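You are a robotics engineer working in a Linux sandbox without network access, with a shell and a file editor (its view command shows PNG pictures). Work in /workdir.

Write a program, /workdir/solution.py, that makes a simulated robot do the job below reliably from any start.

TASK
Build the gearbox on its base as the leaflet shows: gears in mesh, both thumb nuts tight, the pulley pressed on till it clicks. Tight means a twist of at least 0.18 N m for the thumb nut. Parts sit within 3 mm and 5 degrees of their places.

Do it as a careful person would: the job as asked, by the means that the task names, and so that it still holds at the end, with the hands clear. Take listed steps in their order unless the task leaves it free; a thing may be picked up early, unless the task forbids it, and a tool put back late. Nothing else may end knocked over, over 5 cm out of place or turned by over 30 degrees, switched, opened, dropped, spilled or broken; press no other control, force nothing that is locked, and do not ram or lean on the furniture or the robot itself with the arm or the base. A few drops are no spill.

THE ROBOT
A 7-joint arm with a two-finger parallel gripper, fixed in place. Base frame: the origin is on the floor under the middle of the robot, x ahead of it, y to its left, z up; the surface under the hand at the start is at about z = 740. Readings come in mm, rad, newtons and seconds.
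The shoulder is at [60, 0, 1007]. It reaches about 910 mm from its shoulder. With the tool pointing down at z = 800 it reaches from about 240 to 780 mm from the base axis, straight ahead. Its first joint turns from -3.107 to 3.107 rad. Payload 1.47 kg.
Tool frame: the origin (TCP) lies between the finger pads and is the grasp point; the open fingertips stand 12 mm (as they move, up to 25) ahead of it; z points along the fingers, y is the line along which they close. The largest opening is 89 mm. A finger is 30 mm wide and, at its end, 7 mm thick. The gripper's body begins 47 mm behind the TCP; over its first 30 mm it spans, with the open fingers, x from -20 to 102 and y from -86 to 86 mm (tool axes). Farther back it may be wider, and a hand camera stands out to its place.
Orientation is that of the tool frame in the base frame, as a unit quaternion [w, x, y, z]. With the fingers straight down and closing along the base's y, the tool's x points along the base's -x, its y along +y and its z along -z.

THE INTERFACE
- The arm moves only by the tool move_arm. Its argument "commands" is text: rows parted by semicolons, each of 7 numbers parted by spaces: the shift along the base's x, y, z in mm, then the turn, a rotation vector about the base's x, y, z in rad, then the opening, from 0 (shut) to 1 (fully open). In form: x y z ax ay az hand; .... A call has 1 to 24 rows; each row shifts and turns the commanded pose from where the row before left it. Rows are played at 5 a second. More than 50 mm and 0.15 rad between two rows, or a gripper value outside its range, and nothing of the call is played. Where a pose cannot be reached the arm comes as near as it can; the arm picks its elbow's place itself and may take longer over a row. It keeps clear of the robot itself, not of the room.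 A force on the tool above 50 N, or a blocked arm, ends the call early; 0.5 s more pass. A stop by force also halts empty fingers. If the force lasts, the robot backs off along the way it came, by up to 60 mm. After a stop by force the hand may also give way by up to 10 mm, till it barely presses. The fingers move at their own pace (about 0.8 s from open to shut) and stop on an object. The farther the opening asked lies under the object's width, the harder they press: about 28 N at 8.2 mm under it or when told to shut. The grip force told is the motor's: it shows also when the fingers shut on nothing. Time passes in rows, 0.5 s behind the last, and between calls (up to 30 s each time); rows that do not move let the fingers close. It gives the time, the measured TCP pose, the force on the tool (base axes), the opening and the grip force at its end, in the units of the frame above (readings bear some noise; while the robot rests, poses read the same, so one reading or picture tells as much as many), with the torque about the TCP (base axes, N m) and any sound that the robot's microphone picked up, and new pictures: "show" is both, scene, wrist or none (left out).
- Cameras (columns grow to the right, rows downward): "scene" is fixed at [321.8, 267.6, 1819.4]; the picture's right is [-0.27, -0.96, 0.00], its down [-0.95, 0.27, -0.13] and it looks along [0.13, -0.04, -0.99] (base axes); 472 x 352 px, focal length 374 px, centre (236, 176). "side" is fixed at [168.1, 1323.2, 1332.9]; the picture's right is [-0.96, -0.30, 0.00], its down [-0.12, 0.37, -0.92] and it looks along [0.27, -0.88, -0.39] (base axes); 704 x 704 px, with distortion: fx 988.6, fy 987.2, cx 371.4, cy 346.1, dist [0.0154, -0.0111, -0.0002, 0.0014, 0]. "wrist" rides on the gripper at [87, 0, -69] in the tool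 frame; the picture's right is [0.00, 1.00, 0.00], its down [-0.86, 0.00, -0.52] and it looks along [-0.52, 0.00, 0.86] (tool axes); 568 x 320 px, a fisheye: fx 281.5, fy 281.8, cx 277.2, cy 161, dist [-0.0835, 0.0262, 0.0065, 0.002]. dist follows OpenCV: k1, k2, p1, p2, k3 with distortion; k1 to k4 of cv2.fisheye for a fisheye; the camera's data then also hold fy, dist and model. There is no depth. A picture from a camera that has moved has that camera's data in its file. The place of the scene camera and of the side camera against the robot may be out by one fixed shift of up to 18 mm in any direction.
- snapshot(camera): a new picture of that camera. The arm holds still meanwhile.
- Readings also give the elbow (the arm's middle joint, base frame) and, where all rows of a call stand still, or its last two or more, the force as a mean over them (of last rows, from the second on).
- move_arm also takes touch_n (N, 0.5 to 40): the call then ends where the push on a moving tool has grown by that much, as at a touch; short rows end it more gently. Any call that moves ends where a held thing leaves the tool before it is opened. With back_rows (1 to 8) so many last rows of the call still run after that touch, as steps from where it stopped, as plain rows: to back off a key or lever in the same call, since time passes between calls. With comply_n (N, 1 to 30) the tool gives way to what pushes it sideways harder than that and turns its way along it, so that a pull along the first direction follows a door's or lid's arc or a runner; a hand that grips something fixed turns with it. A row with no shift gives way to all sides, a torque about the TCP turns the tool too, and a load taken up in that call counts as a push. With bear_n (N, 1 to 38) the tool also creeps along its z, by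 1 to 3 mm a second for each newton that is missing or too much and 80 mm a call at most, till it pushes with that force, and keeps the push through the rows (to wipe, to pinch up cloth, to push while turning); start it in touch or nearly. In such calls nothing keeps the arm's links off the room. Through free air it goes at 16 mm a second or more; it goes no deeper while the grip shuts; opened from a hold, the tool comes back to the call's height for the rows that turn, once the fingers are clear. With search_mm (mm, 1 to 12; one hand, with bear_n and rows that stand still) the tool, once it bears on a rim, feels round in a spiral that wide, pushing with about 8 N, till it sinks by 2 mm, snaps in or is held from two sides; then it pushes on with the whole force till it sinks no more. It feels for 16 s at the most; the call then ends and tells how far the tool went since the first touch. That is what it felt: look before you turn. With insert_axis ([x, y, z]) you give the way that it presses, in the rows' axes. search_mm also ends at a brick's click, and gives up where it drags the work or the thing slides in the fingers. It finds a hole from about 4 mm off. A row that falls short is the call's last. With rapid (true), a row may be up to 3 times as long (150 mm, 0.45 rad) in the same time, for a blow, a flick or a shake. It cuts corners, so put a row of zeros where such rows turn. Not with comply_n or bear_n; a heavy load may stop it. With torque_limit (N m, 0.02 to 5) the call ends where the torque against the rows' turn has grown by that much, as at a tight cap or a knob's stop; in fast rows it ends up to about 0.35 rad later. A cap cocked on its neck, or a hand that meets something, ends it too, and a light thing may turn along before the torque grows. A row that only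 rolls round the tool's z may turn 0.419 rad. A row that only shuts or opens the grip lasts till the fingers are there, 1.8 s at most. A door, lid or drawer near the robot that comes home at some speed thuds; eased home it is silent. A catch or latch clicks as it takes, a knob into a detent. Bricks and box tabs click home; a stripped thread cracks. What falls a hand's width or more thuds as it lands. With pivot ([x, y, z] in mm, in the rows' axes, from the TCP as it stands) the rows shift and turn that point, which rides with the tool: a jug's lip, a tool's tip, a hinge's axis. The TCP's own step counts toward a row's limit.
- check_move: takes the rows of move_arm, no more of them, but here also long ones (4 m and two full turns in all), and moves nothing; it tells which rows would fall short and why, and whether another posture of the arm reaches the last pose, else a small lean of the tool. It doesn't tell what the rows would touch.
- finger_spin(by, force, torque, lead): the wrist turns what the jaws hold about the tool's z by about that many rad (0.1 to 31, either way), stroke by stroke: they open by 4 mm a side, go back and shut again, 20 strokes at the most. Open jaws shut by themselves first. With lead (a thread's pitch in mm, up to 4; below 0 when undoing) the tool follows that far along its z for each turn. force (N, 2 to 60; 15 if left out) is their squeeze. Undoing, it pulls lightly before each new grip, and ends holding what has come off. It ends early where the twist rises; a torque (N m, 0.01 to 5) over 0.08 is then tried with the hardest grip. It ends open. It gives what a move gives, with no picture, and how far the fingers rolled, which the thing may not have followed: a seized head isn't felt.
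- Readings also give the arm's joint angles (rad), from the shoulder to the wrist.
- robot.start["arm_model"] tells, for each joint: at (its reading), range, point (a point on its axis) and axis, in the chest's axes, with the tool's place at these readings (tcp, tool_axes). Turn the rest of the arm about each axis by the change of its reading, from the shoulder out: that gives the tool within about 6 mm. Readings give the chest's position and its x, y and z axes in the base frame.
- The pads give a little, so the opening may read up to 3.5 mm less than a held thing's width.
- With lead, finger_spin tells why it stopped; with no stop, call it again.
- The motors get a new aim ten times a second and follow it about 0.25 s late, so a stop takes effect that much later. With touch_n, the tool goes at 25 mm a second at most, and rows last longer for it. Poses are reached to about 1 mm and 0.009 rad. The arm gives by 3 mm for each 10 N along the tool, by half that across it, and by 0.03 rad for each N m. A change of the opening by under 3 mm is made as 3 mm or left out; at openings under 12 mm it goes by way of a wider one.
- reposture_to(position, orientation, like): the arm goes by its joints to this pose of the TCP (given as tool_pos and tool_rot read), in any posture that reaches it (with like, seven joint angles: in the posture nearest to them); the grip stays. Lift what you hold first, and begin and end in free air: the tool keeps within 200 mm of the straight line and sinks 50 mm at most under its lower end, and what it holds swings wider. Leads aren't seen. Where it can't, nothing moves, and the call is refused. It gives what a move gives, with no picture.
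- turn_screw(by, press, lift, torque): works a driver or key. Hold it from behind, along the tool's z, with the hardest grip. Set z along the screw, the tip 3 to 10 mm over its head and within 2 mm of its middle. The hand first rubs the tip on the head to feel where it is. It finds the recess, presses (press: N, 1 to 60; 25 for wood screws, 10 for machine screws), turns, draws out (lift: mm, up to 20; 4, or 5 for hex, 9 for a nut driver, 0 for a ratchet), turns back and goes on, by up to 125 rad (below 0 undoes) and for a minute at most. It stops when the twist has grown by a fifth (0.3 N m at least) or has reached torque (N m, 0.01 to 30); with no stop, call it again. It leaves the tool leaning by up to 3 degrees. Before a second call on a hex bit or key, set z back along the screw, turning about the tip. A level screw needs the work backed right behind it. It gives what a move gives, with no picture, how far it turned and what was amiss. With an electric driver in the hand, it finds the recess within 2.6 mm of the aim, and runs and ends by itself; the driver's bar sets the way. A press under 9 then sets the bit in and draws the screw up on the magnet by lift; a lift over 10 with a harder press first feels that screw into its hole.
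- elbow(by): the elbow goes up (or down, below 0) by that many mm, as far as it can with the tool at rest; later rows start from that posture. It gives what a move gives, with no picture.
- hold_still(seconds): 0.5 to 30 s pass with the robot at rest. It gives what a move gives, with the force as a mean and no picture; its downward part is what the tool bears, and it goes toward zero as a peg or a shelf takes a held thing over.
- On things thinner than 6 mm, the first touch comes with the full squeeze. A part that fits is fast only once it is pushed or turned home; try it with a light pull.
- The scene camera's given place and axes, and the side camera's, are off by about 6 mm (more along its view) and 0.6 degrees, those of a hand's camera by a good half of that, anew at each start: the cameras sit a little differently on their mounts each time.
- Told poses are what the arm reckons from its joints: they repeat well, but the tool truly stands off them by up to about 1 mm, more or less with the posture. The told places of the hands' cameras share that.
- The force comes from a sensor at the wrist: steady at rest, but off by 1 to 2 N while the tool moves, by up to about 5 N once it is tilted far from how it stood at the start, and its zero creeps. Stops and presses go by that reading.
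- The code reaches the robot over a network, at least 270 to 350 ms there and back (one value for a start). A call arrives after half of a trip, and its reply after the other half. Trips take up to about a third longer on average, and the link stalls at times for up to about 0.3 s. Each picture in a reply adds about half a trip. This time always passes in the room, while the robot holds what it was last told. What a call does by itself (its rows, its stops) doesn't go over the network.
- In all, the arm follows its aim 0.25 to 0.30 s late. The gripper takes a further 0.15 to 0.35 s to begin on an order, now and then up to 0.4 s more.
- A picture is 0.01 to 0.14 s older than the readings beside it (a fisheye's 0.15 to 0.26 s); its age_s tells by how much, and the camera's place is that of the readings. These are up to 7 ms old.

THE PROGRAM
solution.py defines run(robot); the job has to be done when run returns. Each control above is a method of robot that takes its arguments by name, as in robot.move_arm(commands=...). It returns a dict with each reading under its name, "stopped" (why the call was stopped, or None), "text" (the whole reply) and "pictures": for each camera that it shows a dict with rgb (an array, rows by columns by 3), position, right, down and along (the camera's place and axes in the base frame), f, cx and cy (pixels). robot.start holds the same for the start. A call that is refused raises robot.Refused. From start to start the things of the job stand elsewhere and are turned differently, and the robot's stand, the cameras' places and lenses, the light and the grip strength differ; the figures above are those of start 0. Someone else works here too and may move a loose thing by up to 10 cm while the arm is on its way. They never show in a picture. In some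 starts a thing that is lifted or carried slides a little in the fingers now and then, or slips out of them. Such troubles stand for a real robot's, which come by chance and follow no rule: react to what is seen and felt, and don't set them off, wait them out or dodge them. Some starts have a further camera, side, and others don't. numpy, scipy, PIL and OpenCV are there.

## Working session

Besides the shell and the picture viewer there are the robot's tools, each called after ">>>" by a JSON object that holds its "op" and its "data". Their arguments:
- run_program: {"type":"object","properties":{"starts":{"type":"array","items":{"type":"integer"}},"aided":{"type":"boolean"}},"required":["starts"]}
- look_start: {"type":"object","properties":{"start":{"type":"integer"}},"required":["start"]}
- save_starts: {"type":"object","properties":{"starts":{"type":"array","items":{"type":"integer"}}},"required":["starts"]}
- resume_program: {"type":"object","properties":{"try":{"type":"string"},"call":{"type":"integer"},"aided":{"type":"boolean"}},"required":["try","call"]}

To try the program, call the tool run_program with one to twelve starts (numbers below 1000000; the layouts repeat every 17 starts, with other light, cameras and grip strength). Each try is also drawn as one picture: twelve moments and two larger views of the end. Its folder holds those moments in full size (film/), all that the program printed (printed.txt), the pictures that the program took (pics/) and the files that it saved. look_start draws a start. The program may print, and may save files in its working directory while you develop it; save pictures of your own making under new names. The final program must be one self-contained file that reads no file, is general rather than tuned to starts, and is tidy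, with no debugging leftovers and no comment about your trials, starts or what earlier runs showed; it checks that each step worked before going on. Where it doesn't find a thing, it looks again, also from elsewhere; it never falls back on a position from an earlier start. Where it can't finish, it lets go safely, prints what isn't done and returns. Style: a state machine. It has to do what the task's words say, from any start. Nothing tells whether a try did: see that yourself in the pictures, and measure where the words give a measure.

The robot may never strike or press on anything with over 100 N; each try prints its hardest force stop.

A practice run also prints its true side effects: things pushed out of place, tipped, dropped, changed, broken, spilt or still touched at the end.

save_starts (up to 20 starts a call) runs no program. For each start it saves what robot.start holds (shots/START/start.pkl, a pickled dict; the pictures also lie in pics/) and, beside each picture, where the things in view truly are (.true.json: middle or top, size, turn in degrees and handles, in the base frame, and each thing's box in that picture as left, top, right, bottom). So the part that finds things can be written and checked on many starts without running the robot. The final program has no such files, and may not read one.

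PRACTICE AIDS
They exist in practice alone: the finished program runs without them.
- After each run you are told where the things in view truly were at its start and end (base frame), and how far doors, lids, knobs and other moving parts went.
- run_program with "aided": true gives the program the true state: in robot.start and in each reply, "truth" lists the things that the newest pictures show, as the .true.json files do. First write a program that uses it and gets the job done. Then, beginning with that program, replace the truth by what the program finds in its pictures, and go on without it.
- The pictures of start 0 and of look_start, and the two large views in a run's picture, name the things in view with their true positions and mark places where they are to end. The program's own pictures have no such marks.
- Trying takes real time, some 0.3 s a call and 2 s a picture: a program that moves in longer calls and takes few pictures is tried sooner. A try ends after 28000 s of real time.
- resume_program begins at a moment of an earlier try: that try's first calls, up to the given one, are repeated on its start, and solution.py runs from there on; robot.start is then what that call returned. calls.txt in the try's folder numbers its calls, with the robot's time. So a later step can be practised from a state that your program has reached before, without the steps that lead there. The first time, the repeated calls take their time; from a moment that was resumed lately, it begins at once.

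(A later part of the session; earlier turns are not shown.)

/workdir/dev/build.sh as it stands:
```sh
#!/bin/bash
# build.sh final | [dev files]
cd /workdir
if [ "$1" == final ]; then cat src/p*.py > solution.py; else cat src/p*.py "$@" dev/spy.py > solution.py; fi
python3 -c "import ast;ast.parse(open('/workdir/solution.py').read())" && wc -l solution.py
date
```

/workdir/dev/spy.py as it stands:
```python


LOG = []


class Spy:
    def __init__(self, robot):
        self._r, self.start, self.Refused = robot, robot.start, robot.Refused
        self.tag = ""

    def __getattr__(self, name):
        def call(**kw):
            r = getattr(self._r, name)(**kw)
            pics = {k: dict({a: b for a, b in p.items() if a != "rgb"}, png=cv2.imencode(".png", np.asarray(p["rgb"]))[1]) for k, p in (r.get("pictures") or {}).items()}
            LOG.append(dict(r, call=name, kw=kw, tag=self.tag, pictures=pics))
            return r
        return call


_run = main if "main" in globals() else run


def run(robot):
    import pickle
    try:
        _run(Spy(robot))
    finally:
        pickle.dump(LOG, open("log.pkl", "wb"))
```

>>> {"op": "run_program", "data": {"starts": [225,212,240,243,245,247,249,252], "aided": true}}

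```text
start 225: the program ran to its end; ended at 1350 s after 400 calls; force stops 0; side effects: gb double on the floor; picture: runs/035_start225/film.png
truly, at the start (base frame, mm): flange bearing middle [482.0, 550.0, 746.0], turned 29.0 degrees; flange bearing middle [539.0, 537.0, 746.0], turned -43.0 degrees; flange bearing middle [652.0, 550.0, 746.0], turned -106.0 degrees; flange bearing middle [518.0, 420.0, 757.0], turned -90.0 degrees; flange bearing middle [456.0, 434.0, 757.0], turned -33.0 degrees; flange bearing middle [581.0, 354.0, 757.0], turned -134.0 degrees; pinion shaft middle [642.0, 480.0, 791.0], turned -90.0 degrees; plain shaft middle [642.0, 420.0, 787.0], turned -90.0 degrees; hex shaft middle [642.0, 360.0, 794.0], turned -90.0 degrees; double gear middle [480.0, -32.0, 763.0], turned -90.0 degrees; wide spacer middle [629.0, -204.0, 746.0], turned -40.0 degrees; output gear middle [466.0, -210.0, 752.0], turned 26.0 degrees; narrow spacer middle [642.0, -104.0, 757.0], turned -90.0 degrees; long standoff middle [642.0, -8.0, 775.0], turned -90.0 degrees; long standoff middle [456.0, 51.0, 747.0], turned 1.0 degrees; bearing plate middle [570.0, -80.0, 764.0], turned -90.0 degrees
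truly, at the end (base frame, mm): flange bearing middle [538.0, 305.0, 746.0], turned 33.0 degrees; flange bearing middle [585.0, 132.0, 764.0], turned -32.0 degrees; flange bearing middle [652.0, 550.0, 746.0], turned -106.0 degrees; flange bearing middle [585.0, 209.0, 764.0], turned -91.0 degrees; flange bearing middle [585.0, 170.0, 764.0], turned -34.0 degrees; flange bearing middle [572.0, 293.0, 746.0], turned 149.0 degrees; pinion shaft middle [585.0, 208.0, 797.0], turned 15.0 degrees; plain shaft middle [585.0, 170.0, 793.0], turned -38.0 degrees; hex shaft middle [585.0, 132.0, 800.0], turned 62.0 degrees; double gear middle [40.0, 2114.0, 18.0], turned 154.0 degrees; wide spacer middle [585.0, 132.0, 778.0], turned 35.0 degrees; output gear middle [466.0, -210.0, 752.0], turned 26.0 degrees; narrow spacer middle [642.0, -104.0, 757.0], turned -90.0 degrees; long standoff middle [642.0, -8.0, 775.0], turned -90.0 degrees; long standoff middle [456.0, 51.0, 747.0], turned 1.0 degrees; bearing plate middle [570.0, -80.0, 764.0], turned -90.0 degrees
Not done: double gear not fitted, narrow spacer not fitted, output gear not fitted, long standoff not fitted, long standoff not fitted, bearing plate not fitted, flange bearing not fitted, flange bearing not fitted, flange bearing not fitted, thumb nut not fitted, thumb nut not fitted, pulley not fitted.
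On the way: flange bearing slipped out, flange bearing slipped out, pinion shaft slipped out, plain shaft slipped out, hex shaft slipped out, hex shaft slipped out, wide spacer slipped out, double gear slipped out.

start 212: the program ran to its end; ended at 1070 s after 295 calls; force stops 0; side effects: gb idler on the floor; picture: runs/035_start212/film.png
truly, at the start (base frame, mm): flange bearing middle [638.0, 238.0, 757.0], turned -137.0 degrees; flange bearing middle [588.0, 257.0, 757.0], turned -176.0 degrees; flange bearing middle [642.0, 329.0, 757.0], turned -94.0 degrees; flange bearing middle [576.0, 163.0, 752.0], turned 47.0 degrees; flange bearing middle [526.0, 247.0, 757.0], turned -96.0 degrees; flange bearing middle [518.0, 295.0, 757.0], turned 164.0 degrees; pinion shaft middle [692.0, 330.0, 791.0], turned -90.0 degrees; plain shaft middle [692.0, 270.0, 787.0], turned -90.0 degrees; hex shaft middle [692.0, 210.0, 794.0], turned -90.0 degrees; double gear middle [520.0, -138.0, 763.0], turned -127.0 degrees; wide spacer middle [714.0, -355.0, 746.0], turned -6.0 degrees; output gear middle [597.0, -383.0, 752.0], turned 44.0 degrees; narrow spacer middle [672.0, -141.0, 757.0], turned -104.0 degrees; long standoff middle [514.0, -236.0, 775.0], turned -175.0 degrees; long standoff middle [680.0, -195.0, 775.0], turned -93.0 degrees; bearing plate middle [607.0, -216.0, 764.0], turned -93.0 degrees
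truly, at the end (base frame, mm): flange bearing middle [635.0, -18.0, 764.0], turned -61.0 degrees; flange bearing middle [635.0, 59.0, 764.0], turned -146.0 degrees; flange bearing middle [635.0, 20.0, 764.0], turned -141.0 degrees; flange bearing middle [576.0, 163.0, 752.0], turned 47.0 degrees; flange bearing middle [524.0, 248.0, 757.0], turned -96.0 degrees; flange bearing middle [547.0, 235.0, 761.0], turned 162.0 degrees; pinion shaft middle [635.0, 59.0, 797.0], turned -59.0 degrees; plain shaft middle [266.0, 77.0, 6.0], turned 74.0 degrees; hex shaft middle [692.0, 210.0, 794.0], turned -90.0 degrees; double gear middle [520.0, -138.0, 763.0], turned -127.0 degrees; wide spacer middle [714.0, -355.0, 746.0], turned -6.0 degrees; output gear middle [597.0, -383.0, 752.0], turned 44.0 degrees; narrow spacer middle [672.0, -141.0, 757.0], turned -104.0 degrees; long standoff middle [514.0, -236.0, 775.0], turned -175.0 degrees; long standoff middle [680.0, -195.0, 775.0], turned -93.0 degrees; bearing plate middle [607.0, -216.0, 764.0], turned -93.0 degrees
Not done: plain shaft not fitted, hex shaft not fitted, wide spacer not fitted, double gear not fitted, narrow spacer not fitted, output gear not fitted, long standoff not fitted, long standoff not fitted, bearing plate not fitted, flange bearing not fitted, flange bearing not fitted, flange bearing not fitted, thumb nut not fitted, thumb nut not fitted, pulley not fitted.
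On the way: flange bearing slipped out, flange bearing slipped out, flange bearing slipped out, plain shaft slipped out.

start 240: the program ran to its end; ended at 2177 s after 712 calls; force stops 0; side effects: none; picture: runs/035_start240/film.png
truly, at the start (base frame, mm): flange bearing middle [701.0, 454.0, 746.0], turned -91.0 degrees; flange bearing middle [619.0, 446.0, 746.0], turned 178.0 degrees; flange bearing middle [510.0, 320.0, 757.0], turned -90.0 degrees; flange bearing middle [568.0, 320.0, 757.0], turned -90.0 degrees; flange bearing middle [510.0, 260.0, 757.0], turned -90.0 degrees; flange bearing middle [568.0, 260.0, 757.0], turned -90.0 degrees; pinion shaft middle [649.0, 321.0, 790.0], turned -77.0 degrees; plain shaft middle [692.0, 320.0, 787.0], turned -90.0 degrees; hex shaft middle [692.0, 260.0, 794.0], turned -90.0 degrees; double gear middle [512.0, -90.0, 763.0], turned -118.0 degrees; wide spacer middle [454.0, -229.0, 746.0], turned -140.0 degrees; output gear middle [755.0, -228.0, 752.0], turned 77.0 degrees; narrow spacer middle [692.0, -204.0, 757.0], turned -90.0 degrees; long standoff middle [692.0, -108.0, 775.0], turned -90.0 degrees; long standoff middle [564.0, -149.0, 775.0], turned 115.0 degrees; bearing plate middle [620.0, -180.0, 764.0], turned -90.0 degrees
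truly, at the end (base frame, mm): flange bearing middle [635.0, 70.0, 817.0], turned 21.0 degrees; flange bearing middle [635.0, 108.0, 817.0], turned 177.0 degrees; flange bearing middle [635.0, 70.0, 764.0], turned -63.0 degrees; flange bearing middle [635.0, 108.0, 764.0], turned -89.0 degrees; flange bearing middle [635.0, 31.0, 764.0], turned -10.0 degrees; flange bearing middle [635.0, 31.0, 817.0], turned -135.0 degrees; pinion shaft middle [635.0, 108.0, 797.0], turned 84.0 degrees; plain shaft middle [635.0, 70.0, 793.0], turned -66.0 degrees; hex shaft middle [635.0, 31.0, 800.0], turned -29.0 degrees; double gear middle [635.0, 70.0, 784.0], turned 164.0 degrees; wide spacer middle [635.0, 31.0, 778.0], turned 117.0 degrees; output gear middle [635.0, 31.0, 796.0], turned 151.0 degrees; narrow spacer middle [635.0, 70.0, 802.0], turned -89.0 degrees; long standoff middle [635.0, -10.0, 786.0], turned -78.0 degrees; long standoff middle [635.0, 150.0, 786.0], turned -167.0 degrees; bearing plate middle [635.0, 70.0, 813.0], turned -90.0 degrees
The gearbox is built: the nuts took 0.00 and 0.00 N m, and the pulley clicked.
On the way: flange bearing slipped out, flange bearing slipped out, flange bearing slipped out, pinion shaft slipped out, pinion shaft slipped out, plain shaft slipped out, hex shaft slipped out, wide spacer slipped out, double gear slipped out, double gear not gripped, double gear not gripped, long standoff slipped out, long standoff slipped out, bearing plate slipped out, flange bearing slipped out, flange bearing slipped out, flange bearing slipped out, thumb nut slipped out.

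start 243: the program ran to its end; ended at 1610 s after 520 calls; force stops 0; side effects: none; picture: runs/035_start243/film.png
truly, at the start (base frame, mm): flange bearing middle [599.0, 399.0, 757.0], turned -15.0 degrees; flange bearing middle [534.0, 415.0, 757.0], turned -79.0 degrees; flange bearing middle [465.0, 351.0, 757.0], turned -85.0 degrees; flange bearing middle [523.0, 356.0, 757.0], turned -85.0 degrees; flange bearing middle [470.0, 291.0, 757.0], turned -85.0 degrees; flange bearing middle [528.0, 296.0, 757.0], turned -85.0 degrees; pinion shaft middle [482.0, 403.0, 790.0], turned 130.0 degrees; plain shaft middle [647.0, 366.0, 787.0], turned -85.0 degrees; hex shaft middle [652.0, 306.0, 794.0], turned -85.0 degrees; double gear middle [471.0, -31.0, 763.0], turned 61.0 degrees; wide spacer middle [569.0, -284.0, 746.0], turned -61.0 degrees; output gear middle [490.0, -226.0, 763.0], turned -141.0 degrees; narrow spacer middle [619.0, -148.0, 757.0], turned 169.0 degrees; long standoff middle [504.0, -147.0, 775.0], turned 25.0 degrees; long standoff middle [639.0, -5.0, 747.0], turned -6.0 degrees; bearing plate middle [570.0, -130.0, 764.0], turned -90.0 degrees
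truly, at the end (base frame, mm): flange bearing middle [584.0, 81.0, 817.0], turned -47.0 degrees; flange bearing middle [584.0, 159.0, 817.0], turned -79.0 degrees; flange bearing middle [584.0, 81.0, 764.0], turned -86.0 degrees; flange bearing middle [584.0, 120.0, 764.0], turned -87.0 degrees; flange bearing middle [584.0, 120.0, 817.0], turned -83.0 degrees; flange bearing middle [584.0, 159.0, 764.0], turned -86.0 degrees; pinion shaft middle [584.0, 158.0, 797.0], turned 117.0 degrees; plain shaft middle [584.0, 120.0, 793.0], turned 65.0 degrees; hex shaft middle [585.0, 81.0, 800.0], turned 94.0 degrees; double gear middle [584.0, 120.0, 784.0], turned 62.0 degrees; wide spacer middle [584.0, 82.0, 778.0], turned -59.0 degrees; output gear middle [585.0, 81.0, 796.0], turned -146.0 degrees; narrow spacer middle [584.0, 120.0, 802.0], turned -23.0 degrees; long standoff middle [584.0, 200.0, 786.0], turned 25.0 degrees; long standoff middle [584.0, 40.0, 786.0], turned -6.0 degrees; bearing plate middle [584.0, 120.0, 813.0], turned -90.0 degrees
The gearbox is built: the nuts took 0.00 and 0.00 N m, and the pulley clicked.
On the way: flange bearing slipped out, flange bearing slipped out, pinion shaft slipped out, plain shaft slipped out, hex shaft slipped out, double gear slipped out, narrow spacer slipped out, output gear slipped out, bearing plate slipped out, flange bearing slipped out, thumb nut slipped out, pulley slipped out.

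start 245: the program ran to its end; ended at 1625 s after 527 calls; force stops 0; side effects: none; picture: runs/035_start245/film.png
truly, at the start (base frame, mm): flange bearing middle [518.0, 348.0, 746.0], turned -72.0 degrees; flange bearing middle [586.0, 346.0, 746.0], turned -94.0 degrees; flange bearing middle [546.0, 227.0, 757.0], turned -116.0 degrees; flange bearing middle [634.0, 344.0, 746.0], turned 59.0 degrees; flange bearing middle [602.0, 225.0, 757.0], turned -19.0 degrees; flange bearing middle [515.0, 292.0, 757.0], turned -126.0 degrees; pinion shaft middle [701.0, 121.0, 790.0], turned 75.0 degrees; plain shaft middle [692.0, 220.0, 787.0], turned -90.0 degrees; hex shaft middle [692.0, 160.0, 794.0], turned -90.0 degrees; double gear middle [506.0, -226.0, 763.0], turned -68.0 degrees; wide spacer middle [587.0, -417.0, 746.0], turned -157.0 degrees; output gear middle [704.0, -416.0, 752.0], turned -65.0 degrees; narrow spacer middle [671.0, -309.0, 757.0], turned 20.0 degrees; long standoff middle [703.0, -215.0, 775.0], turned -173.0 degrees; long standoff middle [692.0, -256.0, 775.0], turned -90.0 degrees; bearing plate middle [620.0, -280.0, 764.0], turned -90.0 degrees
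truly, at the end (base frame, mm): flange bearing middle [635.0, 9.0, 764.0], turned -72.0 degrees; flange bearing middle [635.0, 9.0, 817.0], turned -94.0 degrees; flange bearing middle [635.0, -68.0, 764.0], turned -117.0 degrees; flange bearing middle [635.0, -30.0, 817.0], turned 56.0 degrees; flange bearing middle [635.0, -68.0, 817.0], turned 126.0 degrees; flange bearing middle [635.0, -30.0, 764.0], turned -142.0 degrees; pinion shaft middle [635.0, 9.0, 797.0], turned 75.0 degrees; plain shaft middle [635.0, -30.0, 793.0], turned -91.0 degrees; hex shaft middle [635.0, -68.0, 800.0], turned 47.0 degrees; double gear middle [635.0, -30.0, 784.0], turned 54.0 degrees; wide spacer middle [636.0, -68.0, 778.0], turned 16.0 degrees; output gear middle [635.0, -68.0, 796.0], turned -74.0 degrees; narrow spacer middle [635.0, -30.0, 802.0], turned 97.0 degrees; long standoff middle [634.0, -110.0, 786.0], turned -57.0 degrees; long standoff middle [635.0, 50.0, 786.0], turned -80.0 degrees; bearing plate middle [635.0, -30.0, 813.0], turned -90.0 degrees
The gearbox is built: the nuts took 0.00 and 0.00 N m, and the pulley clicked.
On the way: flange bearing slipped out, hex shaft slipped out, wide spacer slipped out, double gear slipped out, narrow spacer slipped out, output gear slipped out, long standoff slipped out, bearing plate slipped out, flange bearing slipped out, flange bearing slipped out, thumb nut slipped out, pulley slipped out.

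start 247: the program ran to its end; ended at 1030 s after 297 calls; force stops 0; side effects: none; picture: runs/035_start247/film.png
truly, at the start (base frame, mm): flange bearing middle [473.0, 397.0, 746.0], turned -160.0 degrees; flange bearing middle [413.0, 251.0, 757.0], turned 152.0 degrees; flange bearing middle [407.0, 353.0, 757.0], turned 94.0 degrees; flange bearing middle [470.0, 266.0, 757.0], turned -89.0 degrees; flange bearing middle [596.0, 380.0, 749.0], turned -89.0 degrees; flange bearing middle [475.0, 171.0, 757.0], turned 165.0 degrees; pinion shaft middle [529.0, 374.0, 779.0], turned 97.0 degrees; plain shaft middle [594.0, 268.0, 787.0], turned -89.0 degrees; hex shaft middle [595.0, 208.0, 794.0], turned -89.0 degrees; double gear middle [430.0, -182.0, 763.0], turned -90.0 degrees; wide spacer middle [438.0, -328.0, 757.0], turned -86.0 degrees; output gear middle [576.0, -371.0, 752.0], turned -175.0 degrees; narrow spacer middle [592.0, -272.0, 757.0], turned -21.0 degrees; long standoff middle [578.0, -135.0, 775.0], turned 160.0 degrees; long standoff middle [592.0, -206.0, 775.0], turned -90.0 degrees; bearing plate middle [520.0, -230.0, 764.0], turned -90.0 degrees
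truly, at the end (base frame, mm): flange bearing middle [535.0, 59.0, 764.0], turned 179.0 degrees; flange bearing middle [413.0, 251.0, 757.0], turned 152.0 degrees; flange bearing middle [478.0, 24.0, 752.0], turned 84.0 degrees; flange bearing middle [535.0, 20.0, 764.0], turned -87.0 degrees; flange bearing middle [596.0, 380.0, 749.0], turned -89.0 degrees; flange bearing middle [535.0, -18.0, 764.0], turned 166.0 degrees; pinion shaft middle [535.0, 59.0, 797.0], turned 100.0 degrees; plain shaft middle [535.0, 20.0, 793.0], turned -86.0 degrees; hex shaft middle [535.0, -18.0, 800.0], turned -129.0 degrees; double gear middle [536.0, 20.0, 784.0], turned 16.0 degrees; wide spacer middle [535.0, -18.0, 778.0], turned -66.0 degrees; output gear middle [576.0, -371.0, 752.0], turned -175.0 degrees; narrow spacer middle [544.0, -42.0, 768.0], turned 116.0 degrees; long standoff middle [578.0, -135.0, 775.0], turned 160.0 degrees; long standoff middle [592.0, -206.0, 775.0], turned -90.0 degrees; bearing plate middle [520.0, -230.0, 764.0], turned -90.0 degrees
Not done: narrow spacer not fitted, output gear not fitted, long standoff not fitted, long standoff not fitted, bearing plate not fitted, flange bearing not fitted, flange bearing not fitted, flange bearing not fitted, thumb nut not fitted, thumb nut not fitted, pulley not fitted.
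On the way: flange bearing slipped out, flange bearing slipped out, pinion shaft slipped out, hex shaft slipped out, double gear slipped out, narrow spacer slipped out.

start 249: the program ran to its end; ended at 2486 s after 725 calls; force stops 0; side effects: none; picture: runs/035_start249/film.png
truly, at the start (base frame, mm): flange bearing middle [564.0, 402.0, 746.0], turned 171.0 degrees; flange bearing middle [470.0, 196.0, 757.0], turned 117.0 degrees; flange bearing middle [552.0, 330.0, 757.0], turned 47.0 degrees; flange bearing middle [632.0, 400.0, 746.0], turned 78.0 degrees; flange bearing middle [560.0, 279.0, 757.0], turned 3.0 degrees; flange bearing middle [509.0, 259.0, 757.0], turned -91.0 degrees; pinion shaft middle [576.0, 322.0, 767.0], turned -69.0 degrees; plain shaft middle [642.0, 270.0, 787.0], turned -90.0 degrees; hex shaft middle [642.0, 210.0, 794.0], turned -90.0 degrees; double gear middle [434.0, -251.0, 763.0], turned -30.0 degrees; wide spacer middle [674.0, -334.0, 746.0], turned 51.0 degrees; output gear middle [444.0, -347.0, 758.0], turned 98.0 degrees; narrow spacer middle [621.0, -252.0, 757.0], turned -91.0 degrees; long standoff middle [623.0, -156.0, 775.0], turned -91.0 degrees; long standoff middle [622.0, -204.0, 775.0], turned -91.0 degrees; bearing plate middle [550.0, -226.0, 764.0], turned -91.0 degrees
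truly, at the end (base frame, mm): flange bearing middle [585.0, 59.0, 764.0], turned 172.0 degrees; flange bearing middle [585.0, 20.0, 817.0], turned 121.0 degrees; flange bearing middle [585.0, 59.0, 817.0], turned 48.0 degrees; flange bearing middle [585.0, 20.0, 764.0], turned 79.0 degrees; flange bearing middle [585.0, -18.0, 764.0], turned -157.0 degrees; flange bearing middle [585.0, -18.0, 817.0], turned -75.0 degrees; pinion shaft middle [585.0, 59.0, 797.0], turned 94.0 degrees; plain shaft middle [585.0, 20.0, 793.0], turned -89.0 degrees; hex shaft middle [585.0, -18.0, 800.0], turned 10.0 degrees; double gear middle [585.0, 20.0, 784.0], turned 74.0 degrees; wide spacer middle [585.0, -18.0, 778.0], turned 105.0 degrees; output gear middle [585.0, -18.0, 796.0], turned -111.0 degrees; narrow spacer middle [585.0, 20.0, 802.0], turned -81.0 degrees; long standoff middle [585.0, 100.0, 786.0], turned -106.0 degrees; long standoff middle [585.0, -60.0, 786.0], turned -46.0 degrees; bearing plate middle [585.0, 20.0, 813.0], turned -90.0 degrees
The gearbox is built: the nuts took 0.00 and 0.00 N m, and the pulley clicked.
On the way: flange bearing slipped out, flange bearing slipped out, flange bearing slipped out, pinion shaft slipped out, pinion shaft not gripped, hex shaft slipped out, double gear slipped out, long standoff slipped out, bearing plate slipped out, flange bearing slipped out, flange bearing slipped out, flange bearing slipped out, thumb nut slipped out, thumb nut slipped out, pulley slipped out.

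start 252: the program ran to its end; ended at 957 s after 274 calls; force stops 0; side effects: none; picture: runs/035_start252/film.png
truly, at the start (base frame, mm): flange bearing middle [594.0, 352.0, 746.0], turned -135.0 degrees; flange bearing middle [457.0, 312.0, 757.0], turned 67.0 degrees; flange bearing middle [468.0, 252.0, 757.0], turned 129.0 degrees; flange bearing middle [518.0, 220.0, 757.0], turned -90.0 degrees; flange bearing middle [459.0, 183.0, 757.0], turned 149.0 degrees; flange bearing middle [533.0, 350.0, 746.0], turned 177.0 degrees; pinion shaft middle [532.0, 134.0, 790.0], turned -47.0 degrees; plain shaft middle [642.0, 220.0, 787.0], turned -90.0 degrees; hex shaft middle [642.0, 160.0, 794.0], turned -90.0 degrees; double gear middle [456.0, -205.0, 763.0], turned -97.0 degrees; wide spacer middle [700.0, -340.0, 746.0], turned 60.0 degrees; output gear middle [684.0, -423.0, 752.0], turned 30.0 degrees; narrow spacer middle [627.0, -307.0, 757.0], turned 169.0 degrees; long standoff middle [642.0, -184.0, 775.0], turned 102.0 degrees; long standoff middle [642.0, -256.0, 775.0], turned -90.0 degrees; bearing plate middle [570.0, -280.0, 764.0], turned -90.0 degrees
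truly, at the end (base frame, mm): flange bearing middle [594.0, 352.0, 746.0], turned -135.0 degrees; flange bearing middle [585.0, 9.0, 764.0], turned 63.0 degrees; flange bearing middle [585.0, -68.0, 764.0], turned 129.0 degrees; flange bearing middle [585.0, -30.0, 764.0], turned -126.0 degrees; flange bearing middle [459.0, 183.0, 757.0], turned 149.0 degrees; flange bearing middle [533.0, 350.0, 746.0], turned 177.0 degrees; pinion shaft middle [585.0, 8.0, 797.0], turned 64.0 degrees; plain shaft middle [585.0, -30.0, 793.0], turned -88.0 degrees; hex shaft middle [585.0, -68.0, 800.0], turned 118.0 degrees; double gear middle [456.0, -205.0, 763.0], turned -97.0 degrees; wide spacer middle [595.0, -91.0, 768.0], turned 147.0 degrees; output gear middle [684.0, -423.0, 752.0], turned 30.0 degrees; narrow spacer middle [627.0, -307.0, 757.0], turned 169.0 degrees; long standoff middle [642.0, -184.0, 775.0], turned 102.0 degrees; long standoff middle [642.0, -256.0, 775.0], turned -90.0 degrees; bearing plate middle [570.0, -280.0, 764.0], turned -90.0 degrees
Not done: wide spacer not fitted, double gear not fitted, narrow spacer not fitted, output gear not fitted, long standoff not fitted, long standoff not fitted, bearing plate not fitted, flange bearing not fitted, flange bearing not fitted, flange bearing not fitted, thumb nut not fitted, thumb nut not fitted, pulley not fitted.
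On the way: flange bearing slipped out, flange bearing slipped out, pinion shaft slipped out, hex shaft slipped out, wide spacer slipped out.
```

```bash
cd /workdir && export OMP_NUM_THREADS=1 OPENBLAS_NUM_THREADS=1 && cp -r src bak/src_m && dev/build.sh final >/dev/null; for s in 247 252; do echo == $s; tail -22 runs/035_start$s/trace.txt | cut -c1-260; done; cat dev/show.py
```

```text
== 247
  691 #219  7 align      ->INSERT dheld [0. 0. 0.] dbase [0.5 1.3 0. ]/0.82 turn -3.7 [-0.  -0.1  0.1]-0/0.23 [ 0.4 -0.2  2.6]-0/0.20 |true [-0.1 -0.  -0.2] T1  
  691 #219  7 insert     ->RELEAS h 9.9/10.0 F[-0.3  0.   0. ] off[0. 0. 0.] turn -3.7 stops 0  
  701 #221  7 release    ->VERIFY   
  706 #224  7 verify     ->ADVANC z 1.2 s0.50 views 0 |true [ 0.9 -1.3  0. ] T0  
  706 #224  7 advance    ->CHOOSE   
  706 #224  8 choose     ->MEASUR narrow spacer [  56.5 -293.3   -5. ] T0 s0.83 J3 0.5  
  706 #224  8 measure    ->APPROA narrow spacer [  57.1 -293.    -5. ] T0 s0.81 c1.4 w14 sl0 h-90 t0 o24.0 True |true [-0.2 -0.3  0. ] T0  
  717 #227  8 approach   ->GRASP shift [-0.1 -0.   0. ] 0.75/T3/z750.9 0.77/T0/z751.0  
  721 #228  8 grasp      ->CARRY opening 13.9 F[-0.3 -0.2 -0.2]  
  727 #231  8 carry      EXC Dropped() INJECTED: the held thing left the tool [-0.3 -0.1  0. ] 0.0
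  734 #233  8 recover    ->SEARCH last [  7.4 -37.7 100.4]  
  740 #237  8 search     ->CHOOSE missing [] flange be:0.76T16 flange be:0.66T154  
  753 #242  8 choose     ->SURVEY narrow spacer [  57.4 -291.7   -5. ] T0 s0.81 J3 0.5  cpu37
  761 #244  8 survey     ->CHOOSE missing [] flange be:0.76T16 flange be:0.66T154  cpu4
  841 #261  8 choose     ->SURVEY narrow spacer [  57.4 -291.7   -5. ] T0 s0.81 J3 0.0  cpu42
  841 #261  8 survey     ->CHOOSE missing [] flange be:0.76T16 flange be:0.66T154  cpu5
  919 #278  8 choose     ->SURVEY narrow spacer [  57.4 -291.7   -5. ] T0 s0.81 J3 0.3  cpu37
  919 #278  8 survey     ->CHOOSE missing [] flange be:0.76T16 flange be:0.66T154  cpu4
  998 #295  8 choose     ->SURVEY narrow spacer [  57.4 -291.7   -5. ] T0 s0.81 J3 0.5  cpu38
  998 #295  8 survey     ->FINISH missing [] flange be:0.76T16 flange be:0.66T154  
  998 #295  8 finish     ->END   
END 297 calls [] 11 left
== 252
  615 #194  5 insert     ->RELEAS h -3.8/-4.0 F[-1.  -1.6  0.8] off[-0. -0.  0.] turn 0.0 stops 1  
  622 #196  5 release    ->VERIFY   
  628 #199  5 verify     ->ADVANC z 0.6 s0.25 views 0 |true [ 0.1 -0.3  0. ] T0  
  628 #199  5 advance    ->CHOOSE   
  628 #199  6 choose     ->MEASUR wide spacer [ 115.2 -311.1  -16. ] T0 s0.78 J3 0.2  
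  628 #199  6 measure    ->APPROA wide spacer [ 115.1 -310.5  -16. ] T0 s0.75 c2.3 w18 sl10 h-10 t10 o28.0 True |true [-0.3 -0.3  0. ] T0  
  637 #201  6 approach   ->GRASP shift [-0.3 -0.3  0. ] 0.70/T1/z740.8 0.67/T0/z740.0  
  641 #202  6 grasp      ->CARRY opening 17.9 F[0.5 0.3 0. ]  
  647 #205  6 carry      EXC Dropped() INJECTED: the held thing left the tool [0.4 0.5 0.7] 0.0
  653 #207  6 recover    ->INSPEC last [ -0.  -37.9  97.9]  
  659 #211  6 inspect    ->SEARCH z -13.5 s0.17 views 3 |true [  9.6 -22.7 -10. ] T0  
  667 #214  6 search     ->CHOOSE missing []   
  683 #219  6 choose     ->SURVEY wide spacer [ 114.9 -310.   -16. ] T0 s0.75 J3 0.6  cpu43
  683 #219  6 survey     ->CHOOSE missing []   cpu5
  761 #236  6 choose     ->SURVEY wide spacer [ 114.9 -310.   -16. ] T0 s0.75 J3 0.5  cpu40
  761 #236  6 survey     ->CHOOSE missing []   cpu5
  838 #253  6 choose     ->SURVEY wide spacer [ 114.9 -310.   -16. ] T0 s0.75 J3 0.5  cpu45
  838 #253  6 survey     ->CHOOSE missing []   cpu5
  924 #272  6 choose     ->SURVEY wide spacer [ 114.9 -310.   -16. ] T0 s0.75 J3 0.0  cpu40
  924 #272  6 survey     ->FINISH missing []   
  924 #272  6 finish     ->END   
END 274 calls [] 13 left
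from load import *
# show.py run start from to [cols scale]
n,st,a,b=map(int,sys.argv[1:5]);L=loadlog(n,st)
cols=int(sys.argv[5]) if len(sys.argv)>5 else 3;sc=float(sys.argv[6]) if len(sys.argv)>6 else 0.8
I=[(i,r) for i,r in enumerate(L) if a<=i<=b and haspic(r)]
mosaic([r['pictures']['wrist']['rgb'][...,::-1].copy() for i,r in I],cols,sc,'/workdir/view/a.png',[f"{i} {r['tag']}" for i,r in I])
```

```bash
cd /workdir && cat src/p3_vision.py
```

```text
# ---------------------------------------------------------------- colours and maps

WOOD = vec(220, 200, 150)


def wood_colour(views):
    """How the bench looks to this camera in this light."""
    pixels = np.vstack([v.smooth[v.free][::7] for v in views]) + 6
    red, blue = np.log(pixels[:, 0] / pixels[:, 1]), np.log(pixels[:, 2] / pixels[:, 1])
    woody = (abs(red - 0.08) < 0.11) & (abs(blue + 0.27) < 0.15) & (pixels[:, 1] > np.median(pixels[:, 1]))
    return np.median(pixels[woody], 0) - 6 if woody.any() else WOOD


def patches_of(mask):
    return cv2.findContours(mask.astype(np.uint8), cv2.RETR_EXTERNAL, cv2.CHAIN_APPROX_SIMPLE)[0]


def filled(mask, convex):
    """The mask without specks and with its small patches made solid."""
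    mask = cv2.morphologyEx(cv2.medianBlur(mask.astype(np.uint8), 3), cv2.MORPH_CLOSE, disc(2))
    for patch in patches_of(mask):
        hull = cv2.convexHull(patch)
        if cv2.contourArea(hull) < 6000:
            cv2.drawContours(mask, [hull if convex else patch], 0, 1, cv2.FILLED)
    return mask > 0


def name_colours(view, wood):
    """Gives the view one mask for each colour of the kit."""
    r, g, b = np.moveaxis(view.smooth * (WOOD / wood).astype(np.float32) + 6, -1, 0)
    warm, yellow, value = np.log(r / g), np.log(g / b), np.maximum(np.maximum(r, g), b)
    bench = (abs(warm - 0.3 * yellow) < 0.07) & (abs(yellow - 0.28) < 0.17)
    board = (abs(warm - 0.26) < 0.09) & (abs(yellow - 0.08 - 1.3 * warm) < 0.1)
    level = np.r_[value[bench & view.free & (value > 70)], 1.45 * value[board & view.free & (value > 70)], 220]
    value = value / np.median(level)
    neutral = (abs(warm) < 0.065) & (abs(yellow - 0.03) < 0.13)
    masks = {
        "red": (warm > 0.22) & (warm > 1.5 * yellow + 0.06) & (value > 0.12),
        "orange": (warm > 0.35) & (yellow > 0.75 * warm) & (yellow < 2.7 * warm) & (value > np.where(warm > 0.7, 0.3, 0.6)),
        "gold": ((yellow > 2.1 * warm + 0.3) | ((yellow > 1) & (yellow > 2 * warm))) & (warm > -0.1) & (warm < 0.75) & (value > 0.25),
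        "green": (warm < -0.12) & (yellow > 0.25) & (value > 0.1),
        "blue": (warm < -0.25) & (yellow < -0.12) & (value > 0.15),
        "white": neutral & (value > 0.55),
        "steel": (abs(warm - 0.02) < 0.085) & (abs(yellow - 0.03) < 0.13) & (value > 0.3),
        "black": ((value < 0.3) & (abs(warm - 0.2) < 0.35)) | (neutral & (value < 0.6)),
    }
    view.colours = {name: filled(mask & view.free, name in ("red", "green", "gold")) for name, mask in masks.items()}
    view.unexplained = {name: mask.copy() for name, mask in view.colours.items()}
    view.colours.update(bench=bench & (value > 0.35), board=board & (value > 0.3), teal=(warm < -0.2) & (abs(yellow) < 0.25))
    return view


class Map:
    """A level grid of square cells around a centre; layers over it are indexed by x, then y."""

    def __init__(self, centre, half_x, half_y, cell):
        self.cell, self.corner = cell, vec(centre[0] - half_x, centre[1] - half_y)
        xs, ys = np.arange(0, 2 * half_x + 1, cell), np.arange(0, 2 * half_y + 1, cell)
        self.shape, self.xy = (len(xs), len(ys)), (grid(xs, ys) + self.corner).astype(np.float32)

    def at(self, z):
        return np.c_[self.xy, np.broadcast_to(z, len(self.xy))]

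    def share(self, views, colour, z):
        """For each cell, were it at height z, the share of the views that show it in this colour."""
        cells = self.at(z)
        votes, total = np.zeros((2, len(cells)))
        for view in views:
            pixels = view.project(cells)
            weight = view.lookup(view.free, pixels) * (250 / norm(cells - view.camera.p)) ** 4
            votes += weight * view.lookup(view.colours[colour], pixels)
            total += weight
        return (votes / (total + 1e-6)).reshape(self.shape).astype(np.float32)

    def read(self, layer, points):
        index = np.clip(np.round((points[..., :2] - self.corner) / self.cell).astype(int), 0, np.array(self.shape) - 1)
        return layer[index[..., 0], index[..., 1]]

    def cover(self, layer, points, value):
        """Sets the cells under the convex hull of the points."""
        index = np.round((points[:, :2] - self.corner) / self.cell * 16).astype(np.int32)
        cv2.fillConvexPoly(layer, cv2.convexHull(index[:, ::-1].copy()), float(value), shift=4)

    def match(self, patches, yaws, z):
        """The pose at which the patches (layer, x0, x1, y0, y1) stand out most from their rims, and by how much."""
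        half = int(max(norm(vec(*patch[2::2])) for patch in patches) / self.cell) + 10
        cells = grid(*[np.arange(-half, half + 1) * self.cell] * 2, [0])
        best, best_contrast = None, -math.inf
        for yaw in yaws:
            x, y, _ = (cells @ rot(UP * yaw)).T.reshape(3, 2 * half + 1, -1)
            contrast = 0
            for layer, x0, x1, y0, y1 in patches:
                beyond = np.max([x0 - x, x - x1, y0 - y, y - y1], 0)
                inside = np.clip(0.5 - beyond / self.cell, 0, 1)
                rim = (beyond < 15) - inside
                contrast += cv2.filter2D(layer, -1, inside / inside.sum() - rim / rim.sum()) / len(patches)
            if contrast.max() > best_contrast:
                best, best_contrast = Frame(vec(*self.xy[contrast.argmax()], z), rot(UP * yaw)), contrast.max()
        return best, best_contrast


# ---------------------------------------------------------------- finding the base and calibrating

SLIDING = freedoms([5 * X, 5 * Y], [0.1 * UP])
RISING = freedoms([5 * UP])
TUMBLING = freedoms([5 * X, 5 * Y, 5 * UP], [0.5 * X, 0.5 * Y, 0.5 * UP])


def find_base(views):
    """The rough pose of the blue deck that has a yellow label beside it, if the views show it."""
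    area = Map(views[0].camera.p, 330, 450, 3.0)
    patches = [(area.share(views, "blue", DECK_Z), -28, 28, -93, 93), (area.share(views, "gold", DECK_Z - 12), -44, -30, -100, 100)]
    pose, contrast = area.match(patches, np.arange(0, 360, 3) * DEG, DECK_Z)
    label = pose.out(grid((-41, -37, -33), np.arange(-90, 91, 5), [0]))
    return pose if contrast > 0.35 and area.read(patches[1][0], label).mean() > 0.25 else None


def calibrate(views, base):
    """Fits the bare base's pose and the camera's seat on the hand to pictures from several sides."""
    mount = NOMINAL_MOUNT
    for blur in (14, 12, 10, 8, 6, 5, 4, 3, 2, 1.5, 1, 0.8, 0.8):
        rows, offsets, weights = [np.zeros((1, 12))], [0.0], [0.0]
        for view in views:
            view.camera = view.tool @ mount
            points, tangents = visible_outline(Gearbox(), base, view)
            if len(points):
                sensitivity, offset, weight = match_edges(view, points, tangents, blur)
                rows.append(np.hstack([sensitivity, np.cross(points - base.p, sensitivity), -sensitivity @ view.tool.R,
                                       -np.cross(points - view.camera.p, sensitivity) @ view.tool.R]))
                offsets.append(offset)
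                weights.append(weight)
        rows, offsets, weights = np.vstack(rows), np.hstack(offsets), np.hstack(weights)
        damping = np.diag(vec(1, 1, 10, 1e6, 1e6, 1e3, 1, 1, 1, 1e6, 1e6, 1e6) * (blur ** 2 if blur > 2 else 0.001))
        step = np.linalg.solve(rows.T * weights @ rows + damping, rows.T @ (weights * offsets))
        base, mount = base.moved(step[:3], step[3:6]), mount.moved(step[6:9], step[9:])
    return base, mount, weights.mean()


# ---------------------------------------------------------------- finding loose parts

SURE, PROBABLE, LIKELY, FAINT = 0.56, 0.45, 0.36, 0.25
LEVELS = TABLE_Z + vec(0, BOARD_HEIGHT, BASE_HEIGHT)
FROM_NEAR, FROM_AFAR = (2.2, 1.5, 1.5, 1, 0.8, 0.8), (6, 5, 4, 3, 2.2, 1.5, 1, 0.8, 0.8)


def nearest_views(views, point, count):
    return sorted(views, key=lambda view: norm(view.camera.p - point))[:count]


def best_views(views, point):
    return nearest_views([view for view in views if view.sees(point)], point, 4)


def explain(views, solids, colour, small=False):
    """Takes a known thing out of the search for parts of any colour that it could be mistaken for."""
    neutral = ["white", "steel", "black"]
    alike = [colour] if colour == "blue" else neutral if colour in neutral else neutral + ["red", "orange", "gold", colour]
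    for view in views:
        elsewhere = view.beside(solids, grow=3)
        for name in set(alike) - ({DOUBLE_GEAR.colour, OUTPUT_GEAR.colour} if small else set()):
            view.unexplained[name] &= elsewhere


class Volume:
    """The space over an area's clear cells, with the block of 2 x 2 pixels that each view shows each of its cells in."""
    levels = TABLE_Z + np.arange(4, 112, 4)

    def __init__(self, views, area, clear):
        self.area, self.sights = area, []
        self.counts = np.zeros((len(self.levels), len(area.xy)), np.uint8)
        for view in views:
            near = np.flatnonzero(clear & (norm(area.xy - view.camera.p[:2]) < 1.15 * (view.camera.p[2] - TABLE_Z) + 30))
            row, column = np.indices(view.size) // 2
            numbers = (row * (column.max() + 1) + column) * view.free
            blocks = np.array([view.lookup(numbers, view.project(area.at(z)[near])) for z in self.levels], np.min_scalar_type(numbers.max()))
            self.counts[:, near] += blocks > 0
            self.sights.append((view, near, blocks))

    def spots(self, colour, size, greatest):
        """Places where the views agree on an unexplained patch of this colour and size, clearest first."""
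        agreed = np.zeros(self.counts.shape, np.float32)
        for view, near, blocks in self.sights:
            mask, scale = view.unexplained[colour], view.focal[0] / (view.camera.p[2] - TABLE_Z)
            _, labels, stats, _ = cv2.connectedComponentsWithStats(mask.view(np.uint8))
            small = mask & (stats[:, cv2.CC_STAT_AREA] < greatest * scale ** 2)[labels]
            patch = cv2.GaussianBlur(small.astype(np.float32), (0, 0), 0.3 * size * scale)
            around = cv2.blur(mask.astype(np.float32), (2 * int(1.5 * max(size, 12) * scale) + 1,) * 2)
            votes = cv2.blur(np.sqrt(np.maximum(patch - 0.8 * around, 0)), (2, 2), anchor=(0, 0))[::2, ::2]
            agreed[:, near] += votes.ravel()[blocks] * (blocks > 0)
        agreed /= np.maximum(self.counts, 2, dtype=np.float32) + 0.6
        strength = agreed.max(0).reshape(self.area.shape)
        peaks = np.flatnonzero((strength >= cv2.dilate(strength, disc(0.6 * max(size, 12) / self.area.cell))) & (strength > 0.18))
        return [vec(*self.area.xy[i], self.levels[agreed[:, i].argmax()]) for i in sorted(peaks, key=lambda i: -strength.flat[i])]


def colour_match(kind, pose, views):
    """How well the part's colour fills its silhouette without spilling over it, from 0 to 1."""
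    inside = area = spilt = 0
    for view in views:
        body = view.silhouette([pose.out(solid) for solid in kind.paint])
        near, far = (cv2.dilate(body.view(np.uint8), np.ones((width, width), np.uint8)) for width in (5, 13))
        body &= view.free & ~view.silhouette([pose.out(solid) for solid in kind.unpainted])
        inside += np.count_nonzero(body & view.colours[kind.colour])
        spilt += np.count_nonzero((far > near) & view.unexplained[kind.colour])
        area += np.count_nonzero(body)
    expected = 0.85 if kind.colour != "steel" else 0.15 if abs(pose.axis[2]) > 0.7 else 0.5
    return min(1.0, inside / (expected * area + spilt + 1))


def mirrors_bench(kind, axis):
    """Lying steel mirrors the bench at its flanks: it shows no outline, only a pale stripe along its back."""
    return kind.colour == "steel" and abs(axis[2]) < 0.6


def gleam(kind, pose, views):
    """How well the views agree with the pale stripe of a lying steel part, up to 1."""
    radius = max(kind.bands, key=lambda band: band.high - band.low).radius
    along, across = np.arange(-9, kind.height + 9.1, 1.5)[:, None], np.linspace(-1.5, 1.5, 11) * radius
    stripe = np.clip(0.5 + np.minimum(along, kind.height - along) / 3, 0, 1) * np.exp(-(across / (0.52 * radius)) ** 2)
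    total, count = 0.0, 0.1
    for view in views:
        eye, sky = unit(np.array([pose.into(view.camera.p), pose.R[2]]) * (1, 1, 0))
        patch = 0.8 * radius * unit(eye + sky) + along[..., None] * UP + across[:, None] * vec(-eye[1], eye[0], 0)
        pixels = view.project(pose.out(patch))
        seen = view.lookup(view.free, pixels)
        if (share := seen.mean()) > 0.4:
            red, _, blue = view.sample(pixels)[seen].T
            pale = np.minimum(red, blue) / (np.maximum(red, blue) + 30)
            expected, found = (unit(values - values.mean()) for values in (stripe[seen], np.maximum(pale, np.median(pale))))
            total, count = total + share * expected @ found, count + share
    return total / count


def collar_mark(kind, pose, views):
    """How sharply the views change along a lying shaft where its collar should be."""
    lines = pose.out(grid((-2, 0, 2), (-2, 0, 2), np.arange(kind.collar.low - 5, kind.collar.high + 5))).reshape(9, -1, 3)
    return sum(norm(np.diff(view.sample(view.project(lines)), axis=1)).mean(0).max() for view in views if view.sees(lines).all())


def climb(merit, kind, pose, views, freedom):
    """The pose nearby that has the greatest merit, and that merit."""
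    def moved(amount):
        return pose.moved(*np.split(freedom @ amount, 2), pose.out(kind.middle))

    size = freedom.shape[1]
    fit = minimize(lambda amount: 0.002 * amount @ amount - merit(kind, moved(amount), views), np.zeros(size), method="Nelder-Mead",
                   options=dict(initial_simplex=0.3 * np.eye(size + 1, size, -1), xatol=0.02, fatol=1e-3, maxfev=250))
    return moved(fit.x), -fit.fun


def fit_gleam(kind, pose, views, freedom):
    """Moves a lying steel part onto its stripe, with its collar at the right end."""
    pose, merit = climb(gleam, kind, pose, views, freedom)
    ways = [pose] + [upended(kind, pose)] * (not kind.either_way)
    return max(ways, key=lambda way: collar_mark(kind, way, views)), max(merit, 0) ** 3


def fit_part(kind, pose, views, freedom, blurs=FROM_NEAR):
    """The part fitted from a first guess, scored by its shape and its colour."""
    pose, shape = fit_gleam(kind, pose, views, freedom) if mirrors_bench(kind, pose.axis) else fit_pose(kind, pose, views, freedom, blurs)
    part = Part(kind, upended(kind, pose) if kind.either_way and pose.axis[2] < 0 else pose)
    sunk = part.skin[:, 2].min() < TABLE_Z - 4
    part.score = shape / kind.clarity * (0.3 + 0.7 * colour_match(kind, pose, views)) / (1 + sunk)
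    return part


def upended(kind, pose):
    return pose @ Frame(UP * kind.height, rot(Y * math.pi))


def facing(part, direction):
    """A lying tube looks the same both ways; the end that points in this direction is taken for its top."""
    backwards = part.kind.either_way and part.pose.tilt > 1 and part.pose.axis @ direction < 0
    return Part(part.kind, upended(part.kind, part.pose), part.score) if backwards else part


def best_of(parts):
    return max(filter(None, parts), key=lambda part: part.score, default=None)


def is_slender(kind):
    return kind.height > 3 * kind.radius


def is_rod(kind):
    """Slender and of one colour all along."""
    return is_slender(kind) and not kind.unpainted


def resting_pose(kind, spot, tilt, bearing):
    """The pose of a part with its middle over the spot and its lowest point level with it."""
    R = rot(UP * bearing) @ rot(Y * tilt)
    return Frame(spot - (R @ kind.middle) * (1, 1, 0) - UP * (kind.skin @ R[2]).min(), R)


def refine(kind, pose, views, blurs=FROM_NEAR):
    """The part fitted freely, or standing or lying on a level surface if that fits about as well."""
    free = fit_part(kind, pose, views, TUMBLING, blurs)
    lying = free.pose.tilt > 1 and (len(kind.bands) == 1 or kind.is_shaft)
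    if lying or free.pose.tilt > 2:
        flat = resting_pose(kind, free.centre * (1, 1, 0), kind.lying_tilt if lying else math.pi, bearing_of(free.pose.axis))
    else:
        flat = Frame(free.pose.out(UP * kind.height) * (1, 1, 0))
    gaps = abs(LEVELS + flat.out(kind.middle)[2] - free.centre[2])
    misfit = max(abs(free.pose.tilt - flat.tilt) / (20 * DEG), gaps.min() / 5)
    if kind is PLATE or misfit > 1:
        return free
    square = fit_part(kind, flat.moved(UP * LEVELS[gaps.argmin()]), views, SLIDING)
    enough = (0.95 if lying and kind.is_shaft else 0.74 + 0.14 * misfit) * free.score
    return Part(kind, square.pose, max(square.score, free.score)) if square.score > enough else free


def fit_resting(kind, spot, views, levels, axes, tries):
    """The best fit of a part that rests with one of these axes at one of these levels and has its colour at the spot."""
    guesses = []
    for axis, level in itertools.product(axes, levels):
        R = swing(UP, axis)
        heights = (kind.skin - kind.heart) @ R[2]
        if level - 10 < spot[2] < level + np.ptp(heights) + 14:
            z = level - heights.min()
            place = spot if is_rod(kind) and axis[2] > 0.7 else np.mean([v.on_level(v.project(spot), z) for v in views], 0)
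            along = 30 if is_rod(kind) and axis[2] < 0.7 else 12
            shifts = grid(np.arange(-along, along + 1, 1.5), np.arange(-12, 13, 1.5), [0]) @ rot(-UP * bearing_of(axis))
            pose = Frame(vec(*place[:2], z) - R @ kind.heart, R)
            if mirrors_bench(kind, axis):
                slid = [pose.moved(axis * shift) for shift in (-14, 0, 14)]
                guesses.append(max(((pose, gleam(kind, pose, views[:2])) for pose in slid), key=lambda guess: guess[1]))
            else:
                guesses.append(sweep(kind, pose, views, shifts))
    guesses = sorted(guesses, key=lambda guess: -guess[1])[:12 * tries]
    guesses = sorted(guesses, key=lambda guess: -guess[1] * (0.3 + colour_match(kind, guess[0], views)) ** 2)[:tries]
    return best_of(refine(kind, pose, views) for pose, _ in guesses)


def fit_upright(kind, spot, views, levels):
    return fit_resting(kind, spot, views, levels, [UP], 2)


def fit_lying(kind, spot, views, levels):
    return fit_resting(kind, spot, views, levels, [rot(UP * turn * DEG) @ rot(Y * kind.lying_tilt) @ UP for turn in range(0, 360, 10)], 3)


def fit_any_way(kind, spot, views, levels):
    """The best fit at any slant; a poor one that has drawn away from the spot is tried again from there."""
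    tilts = vec(14, 27, 40, 54, 68, 80, 90, 100, 112) if is_slender(kind) else vec(20, 40, 60, 75, 90, 105, 120, 150)
    axes = [-UP] + [math.sin(tilt) * compass(turn) + math.cos(tilt) * UP for tilt in tilts * DEG
                    for turn in np.linspace(0, 2 * math.pi, max(12, round(36 * math.sin(tilt) * is_slender(kind))), endpoint=False)]
    axes = [axis for axis in axes if axis[2] > -0.01 or not kind.either_way]
    fit = best_of([fit_upright(kind, spot, views, levels), fit_resting(kind, spot, views, levels, axes, 10)])
    if fit and FAINT < fit.score < PROBABLE and norm(fit.pose.out(kind.heart) - spot) > 6:
        return best_of([fit, fit_resting(kind, fit.pose.out(kind.heart), views, levels, axes, 10)])
    return fit


def find_again(part, views):
    """The part as new views show it, or None if it is no longer about where it was."""
    kind, spot, levels = part.kind, part.pose.out(part.kind.heart), np.r_[LEVELS, part.skin[:, 2].min()]
    fit = refine(kind, part.pose, views)
    for search in (fit_upright, fit_any_way) if kind is not PLATE else ():
        if fit.score < SURE or fit.pose.tilt > 0.01:
            fit = best_of([fit, search(kind, spot, views, levels)])
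    return facing(fit, part.pose.axis) if fit.score > min(LIKELY, 0.9 * part.score) else None


def coverage(kind, pose, views):
    """How much unexplained colour the part's silhouette takes in, less what it takes in of other colours."""
    gain = 0
    for view in views:
        body = view.silhouette([pose.out(solid) for solid in kind.solids]) & view.free
        gain += np.count_nonzero(body & view.unexplained[kind.colour]) - np.count_nonzero(body & ~view.colours[kind.colour])
    return gain / 20000


def find_plate(views, area):
    """The best fit of the plate, level or else aslant, to the blue that is not yet explained."""
    for view in views:
        view.colours["spare blue"] = view.unexplained["blue"]
    guesses = [area.match([(area.share(views, "spare blue", z + 5), -28, 28, -93, 93)], np.arange(-90, 90, 3) * DEG, z)
               for z in TABLE_Z + vec(3, 21, 50, 80)]
    fits = []
    for aslant in (False, True):
        for pose in (pose for pose, contrast in guesses if contrast > 0.1):
            near = nearest_views(views, pose.p, 5)
            for reach in (20, 8) * aslant:
                pose, _ = climb(coverage, PLATE, pose, near, TUMBLING * (reach, reach, reach, 1, 1, 1))
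            fits.append(fit_part(PLATE, pose, near, TUMBLING * (1, 1, 1, 0.1, 0.1, 0.2), FROM_AFAR))
        if fits and best_of(fits).score > SURE:
            break
    return best_of(fits)


def find_parts(views, area, clear, wanted, known, hints, nooks, levels_at, least_score):
    """Looks for the wanted kinds of part over the area's clear cells.

    The hints are likely places for shafts to stand; in the nooks, the black shaft does not stand out by its colour.
    """
    wanted, found = list(wanted), []
    volume = Volume(views, area, clear)

    def accept(fits, least):
        for part in sorted(filter(None, fits), key=lambda fit: -fit.score):
            rivals = found + [p for p in known if p.kind.colour == part.kind.colour and p.kind.is_shaft == part.kind.is_shaft]
            if part.kind in wanted and part.score > least and not any(part.contains(p.centre) or p.contains(part.centre) for p in rivals):
                wanted.remove(part.kind)
                found.append(part)
                explain(views, part.solids, part.kind.colour)

    def spots_for(kind):
        size, greatest = kind.paint_radius * (0.9 if kind.colour == "steel" else 1.8), 1500 + 6 * kind.radius * max(kind.radius, kind.height)
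        return [spot for spot in volume.spots(kind.colour, size, greatest)
                if spot[2] < max(levels_at(spot)) + max(kind.height, 2 * kind.radius)][:wanted.count(kind) + 9]

    def fits_at(spots, kind, fit, enough):
        good = []
        for spot in spots:
            near = best_views(views, spot)
            if len(near) > 1 and len(good) < enough and not any(p.contains(spot) for p in good + found):
                if part := fit(kind, spot, near, levels_at(spot)):
                    good += [part] * bool(part.score > PROBABLE)
                    yield part

    if PLATE in wanted:
        accept([find_plate(views, area)], LIKELY)
    for colour in ("orange", "red", "green", "gold", "white", "black", "steel"):
        fits = []
        for kind in [kind for kind in dict.fromkeys(wanted) if kind.colour == colour]:
            ends = volume.spots("black", 2 * kind.bore, 1500)[:8] if kind is STANDOFF else []
            fits += fits_at([hint + kind.heart for hint in hints if is_slender(kind)] + spots_for(kind) + ends, kind, fit_upright, math.inf)
        accept(fits, SURE)
        for kind in [kind for kind in dict.fromkeys(wanted) if kind.colour == colour]:
            unsure = [p.pose.out(kind.heart) for p in sorted(fits, key=lambda p: -p.score) if p.kind is kind and p.score > LIKELY]
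            fits += fits_at(unsure + spots_for(kind), kind, fit_any_way, wanted.count(kind))
        accept(fits, least_score)
    if HEX_SHAFT in wanted:
        accept(fits_at(nooks, HEX_SHAFT, fit_lying, 2), (PROBABLE + SURE) / 2)
    return found


def tooth_phase(band, pose, views):
    """The compass direction of one of an upright gear's teeth."""
    angles = np.arange(band.teeth * 16) * 2 * math.pi / (band.teeth * 16)
    wave = 0
    for view in views:
        radii = vec(band.root - 1.5, band.root + 1.5, band.root + 2.3, band.root + 3.1)
        pixels = view.project(pose.out(UP * band.high) + radii[:, None, None] * compass(angles))
        colours = view.sample(pixels)
        likeness = -norm(colours[1:] - colours[0]).mean(0).reshape(band.teeth, -1)
        likeness = (likeness - likeness.mean(1, keepdims=True)) / (likeness.std(1, keepdims=True) + 8)
        seen = view.lookup(view.free, pixels).all(0).reshape(band.teeth, -1).all(1)
        wave += np.sum(likeness[seen] * np.exp(1j * band.teeth * angles[:16]))
    return np.angle(wave) / band.teeth
```

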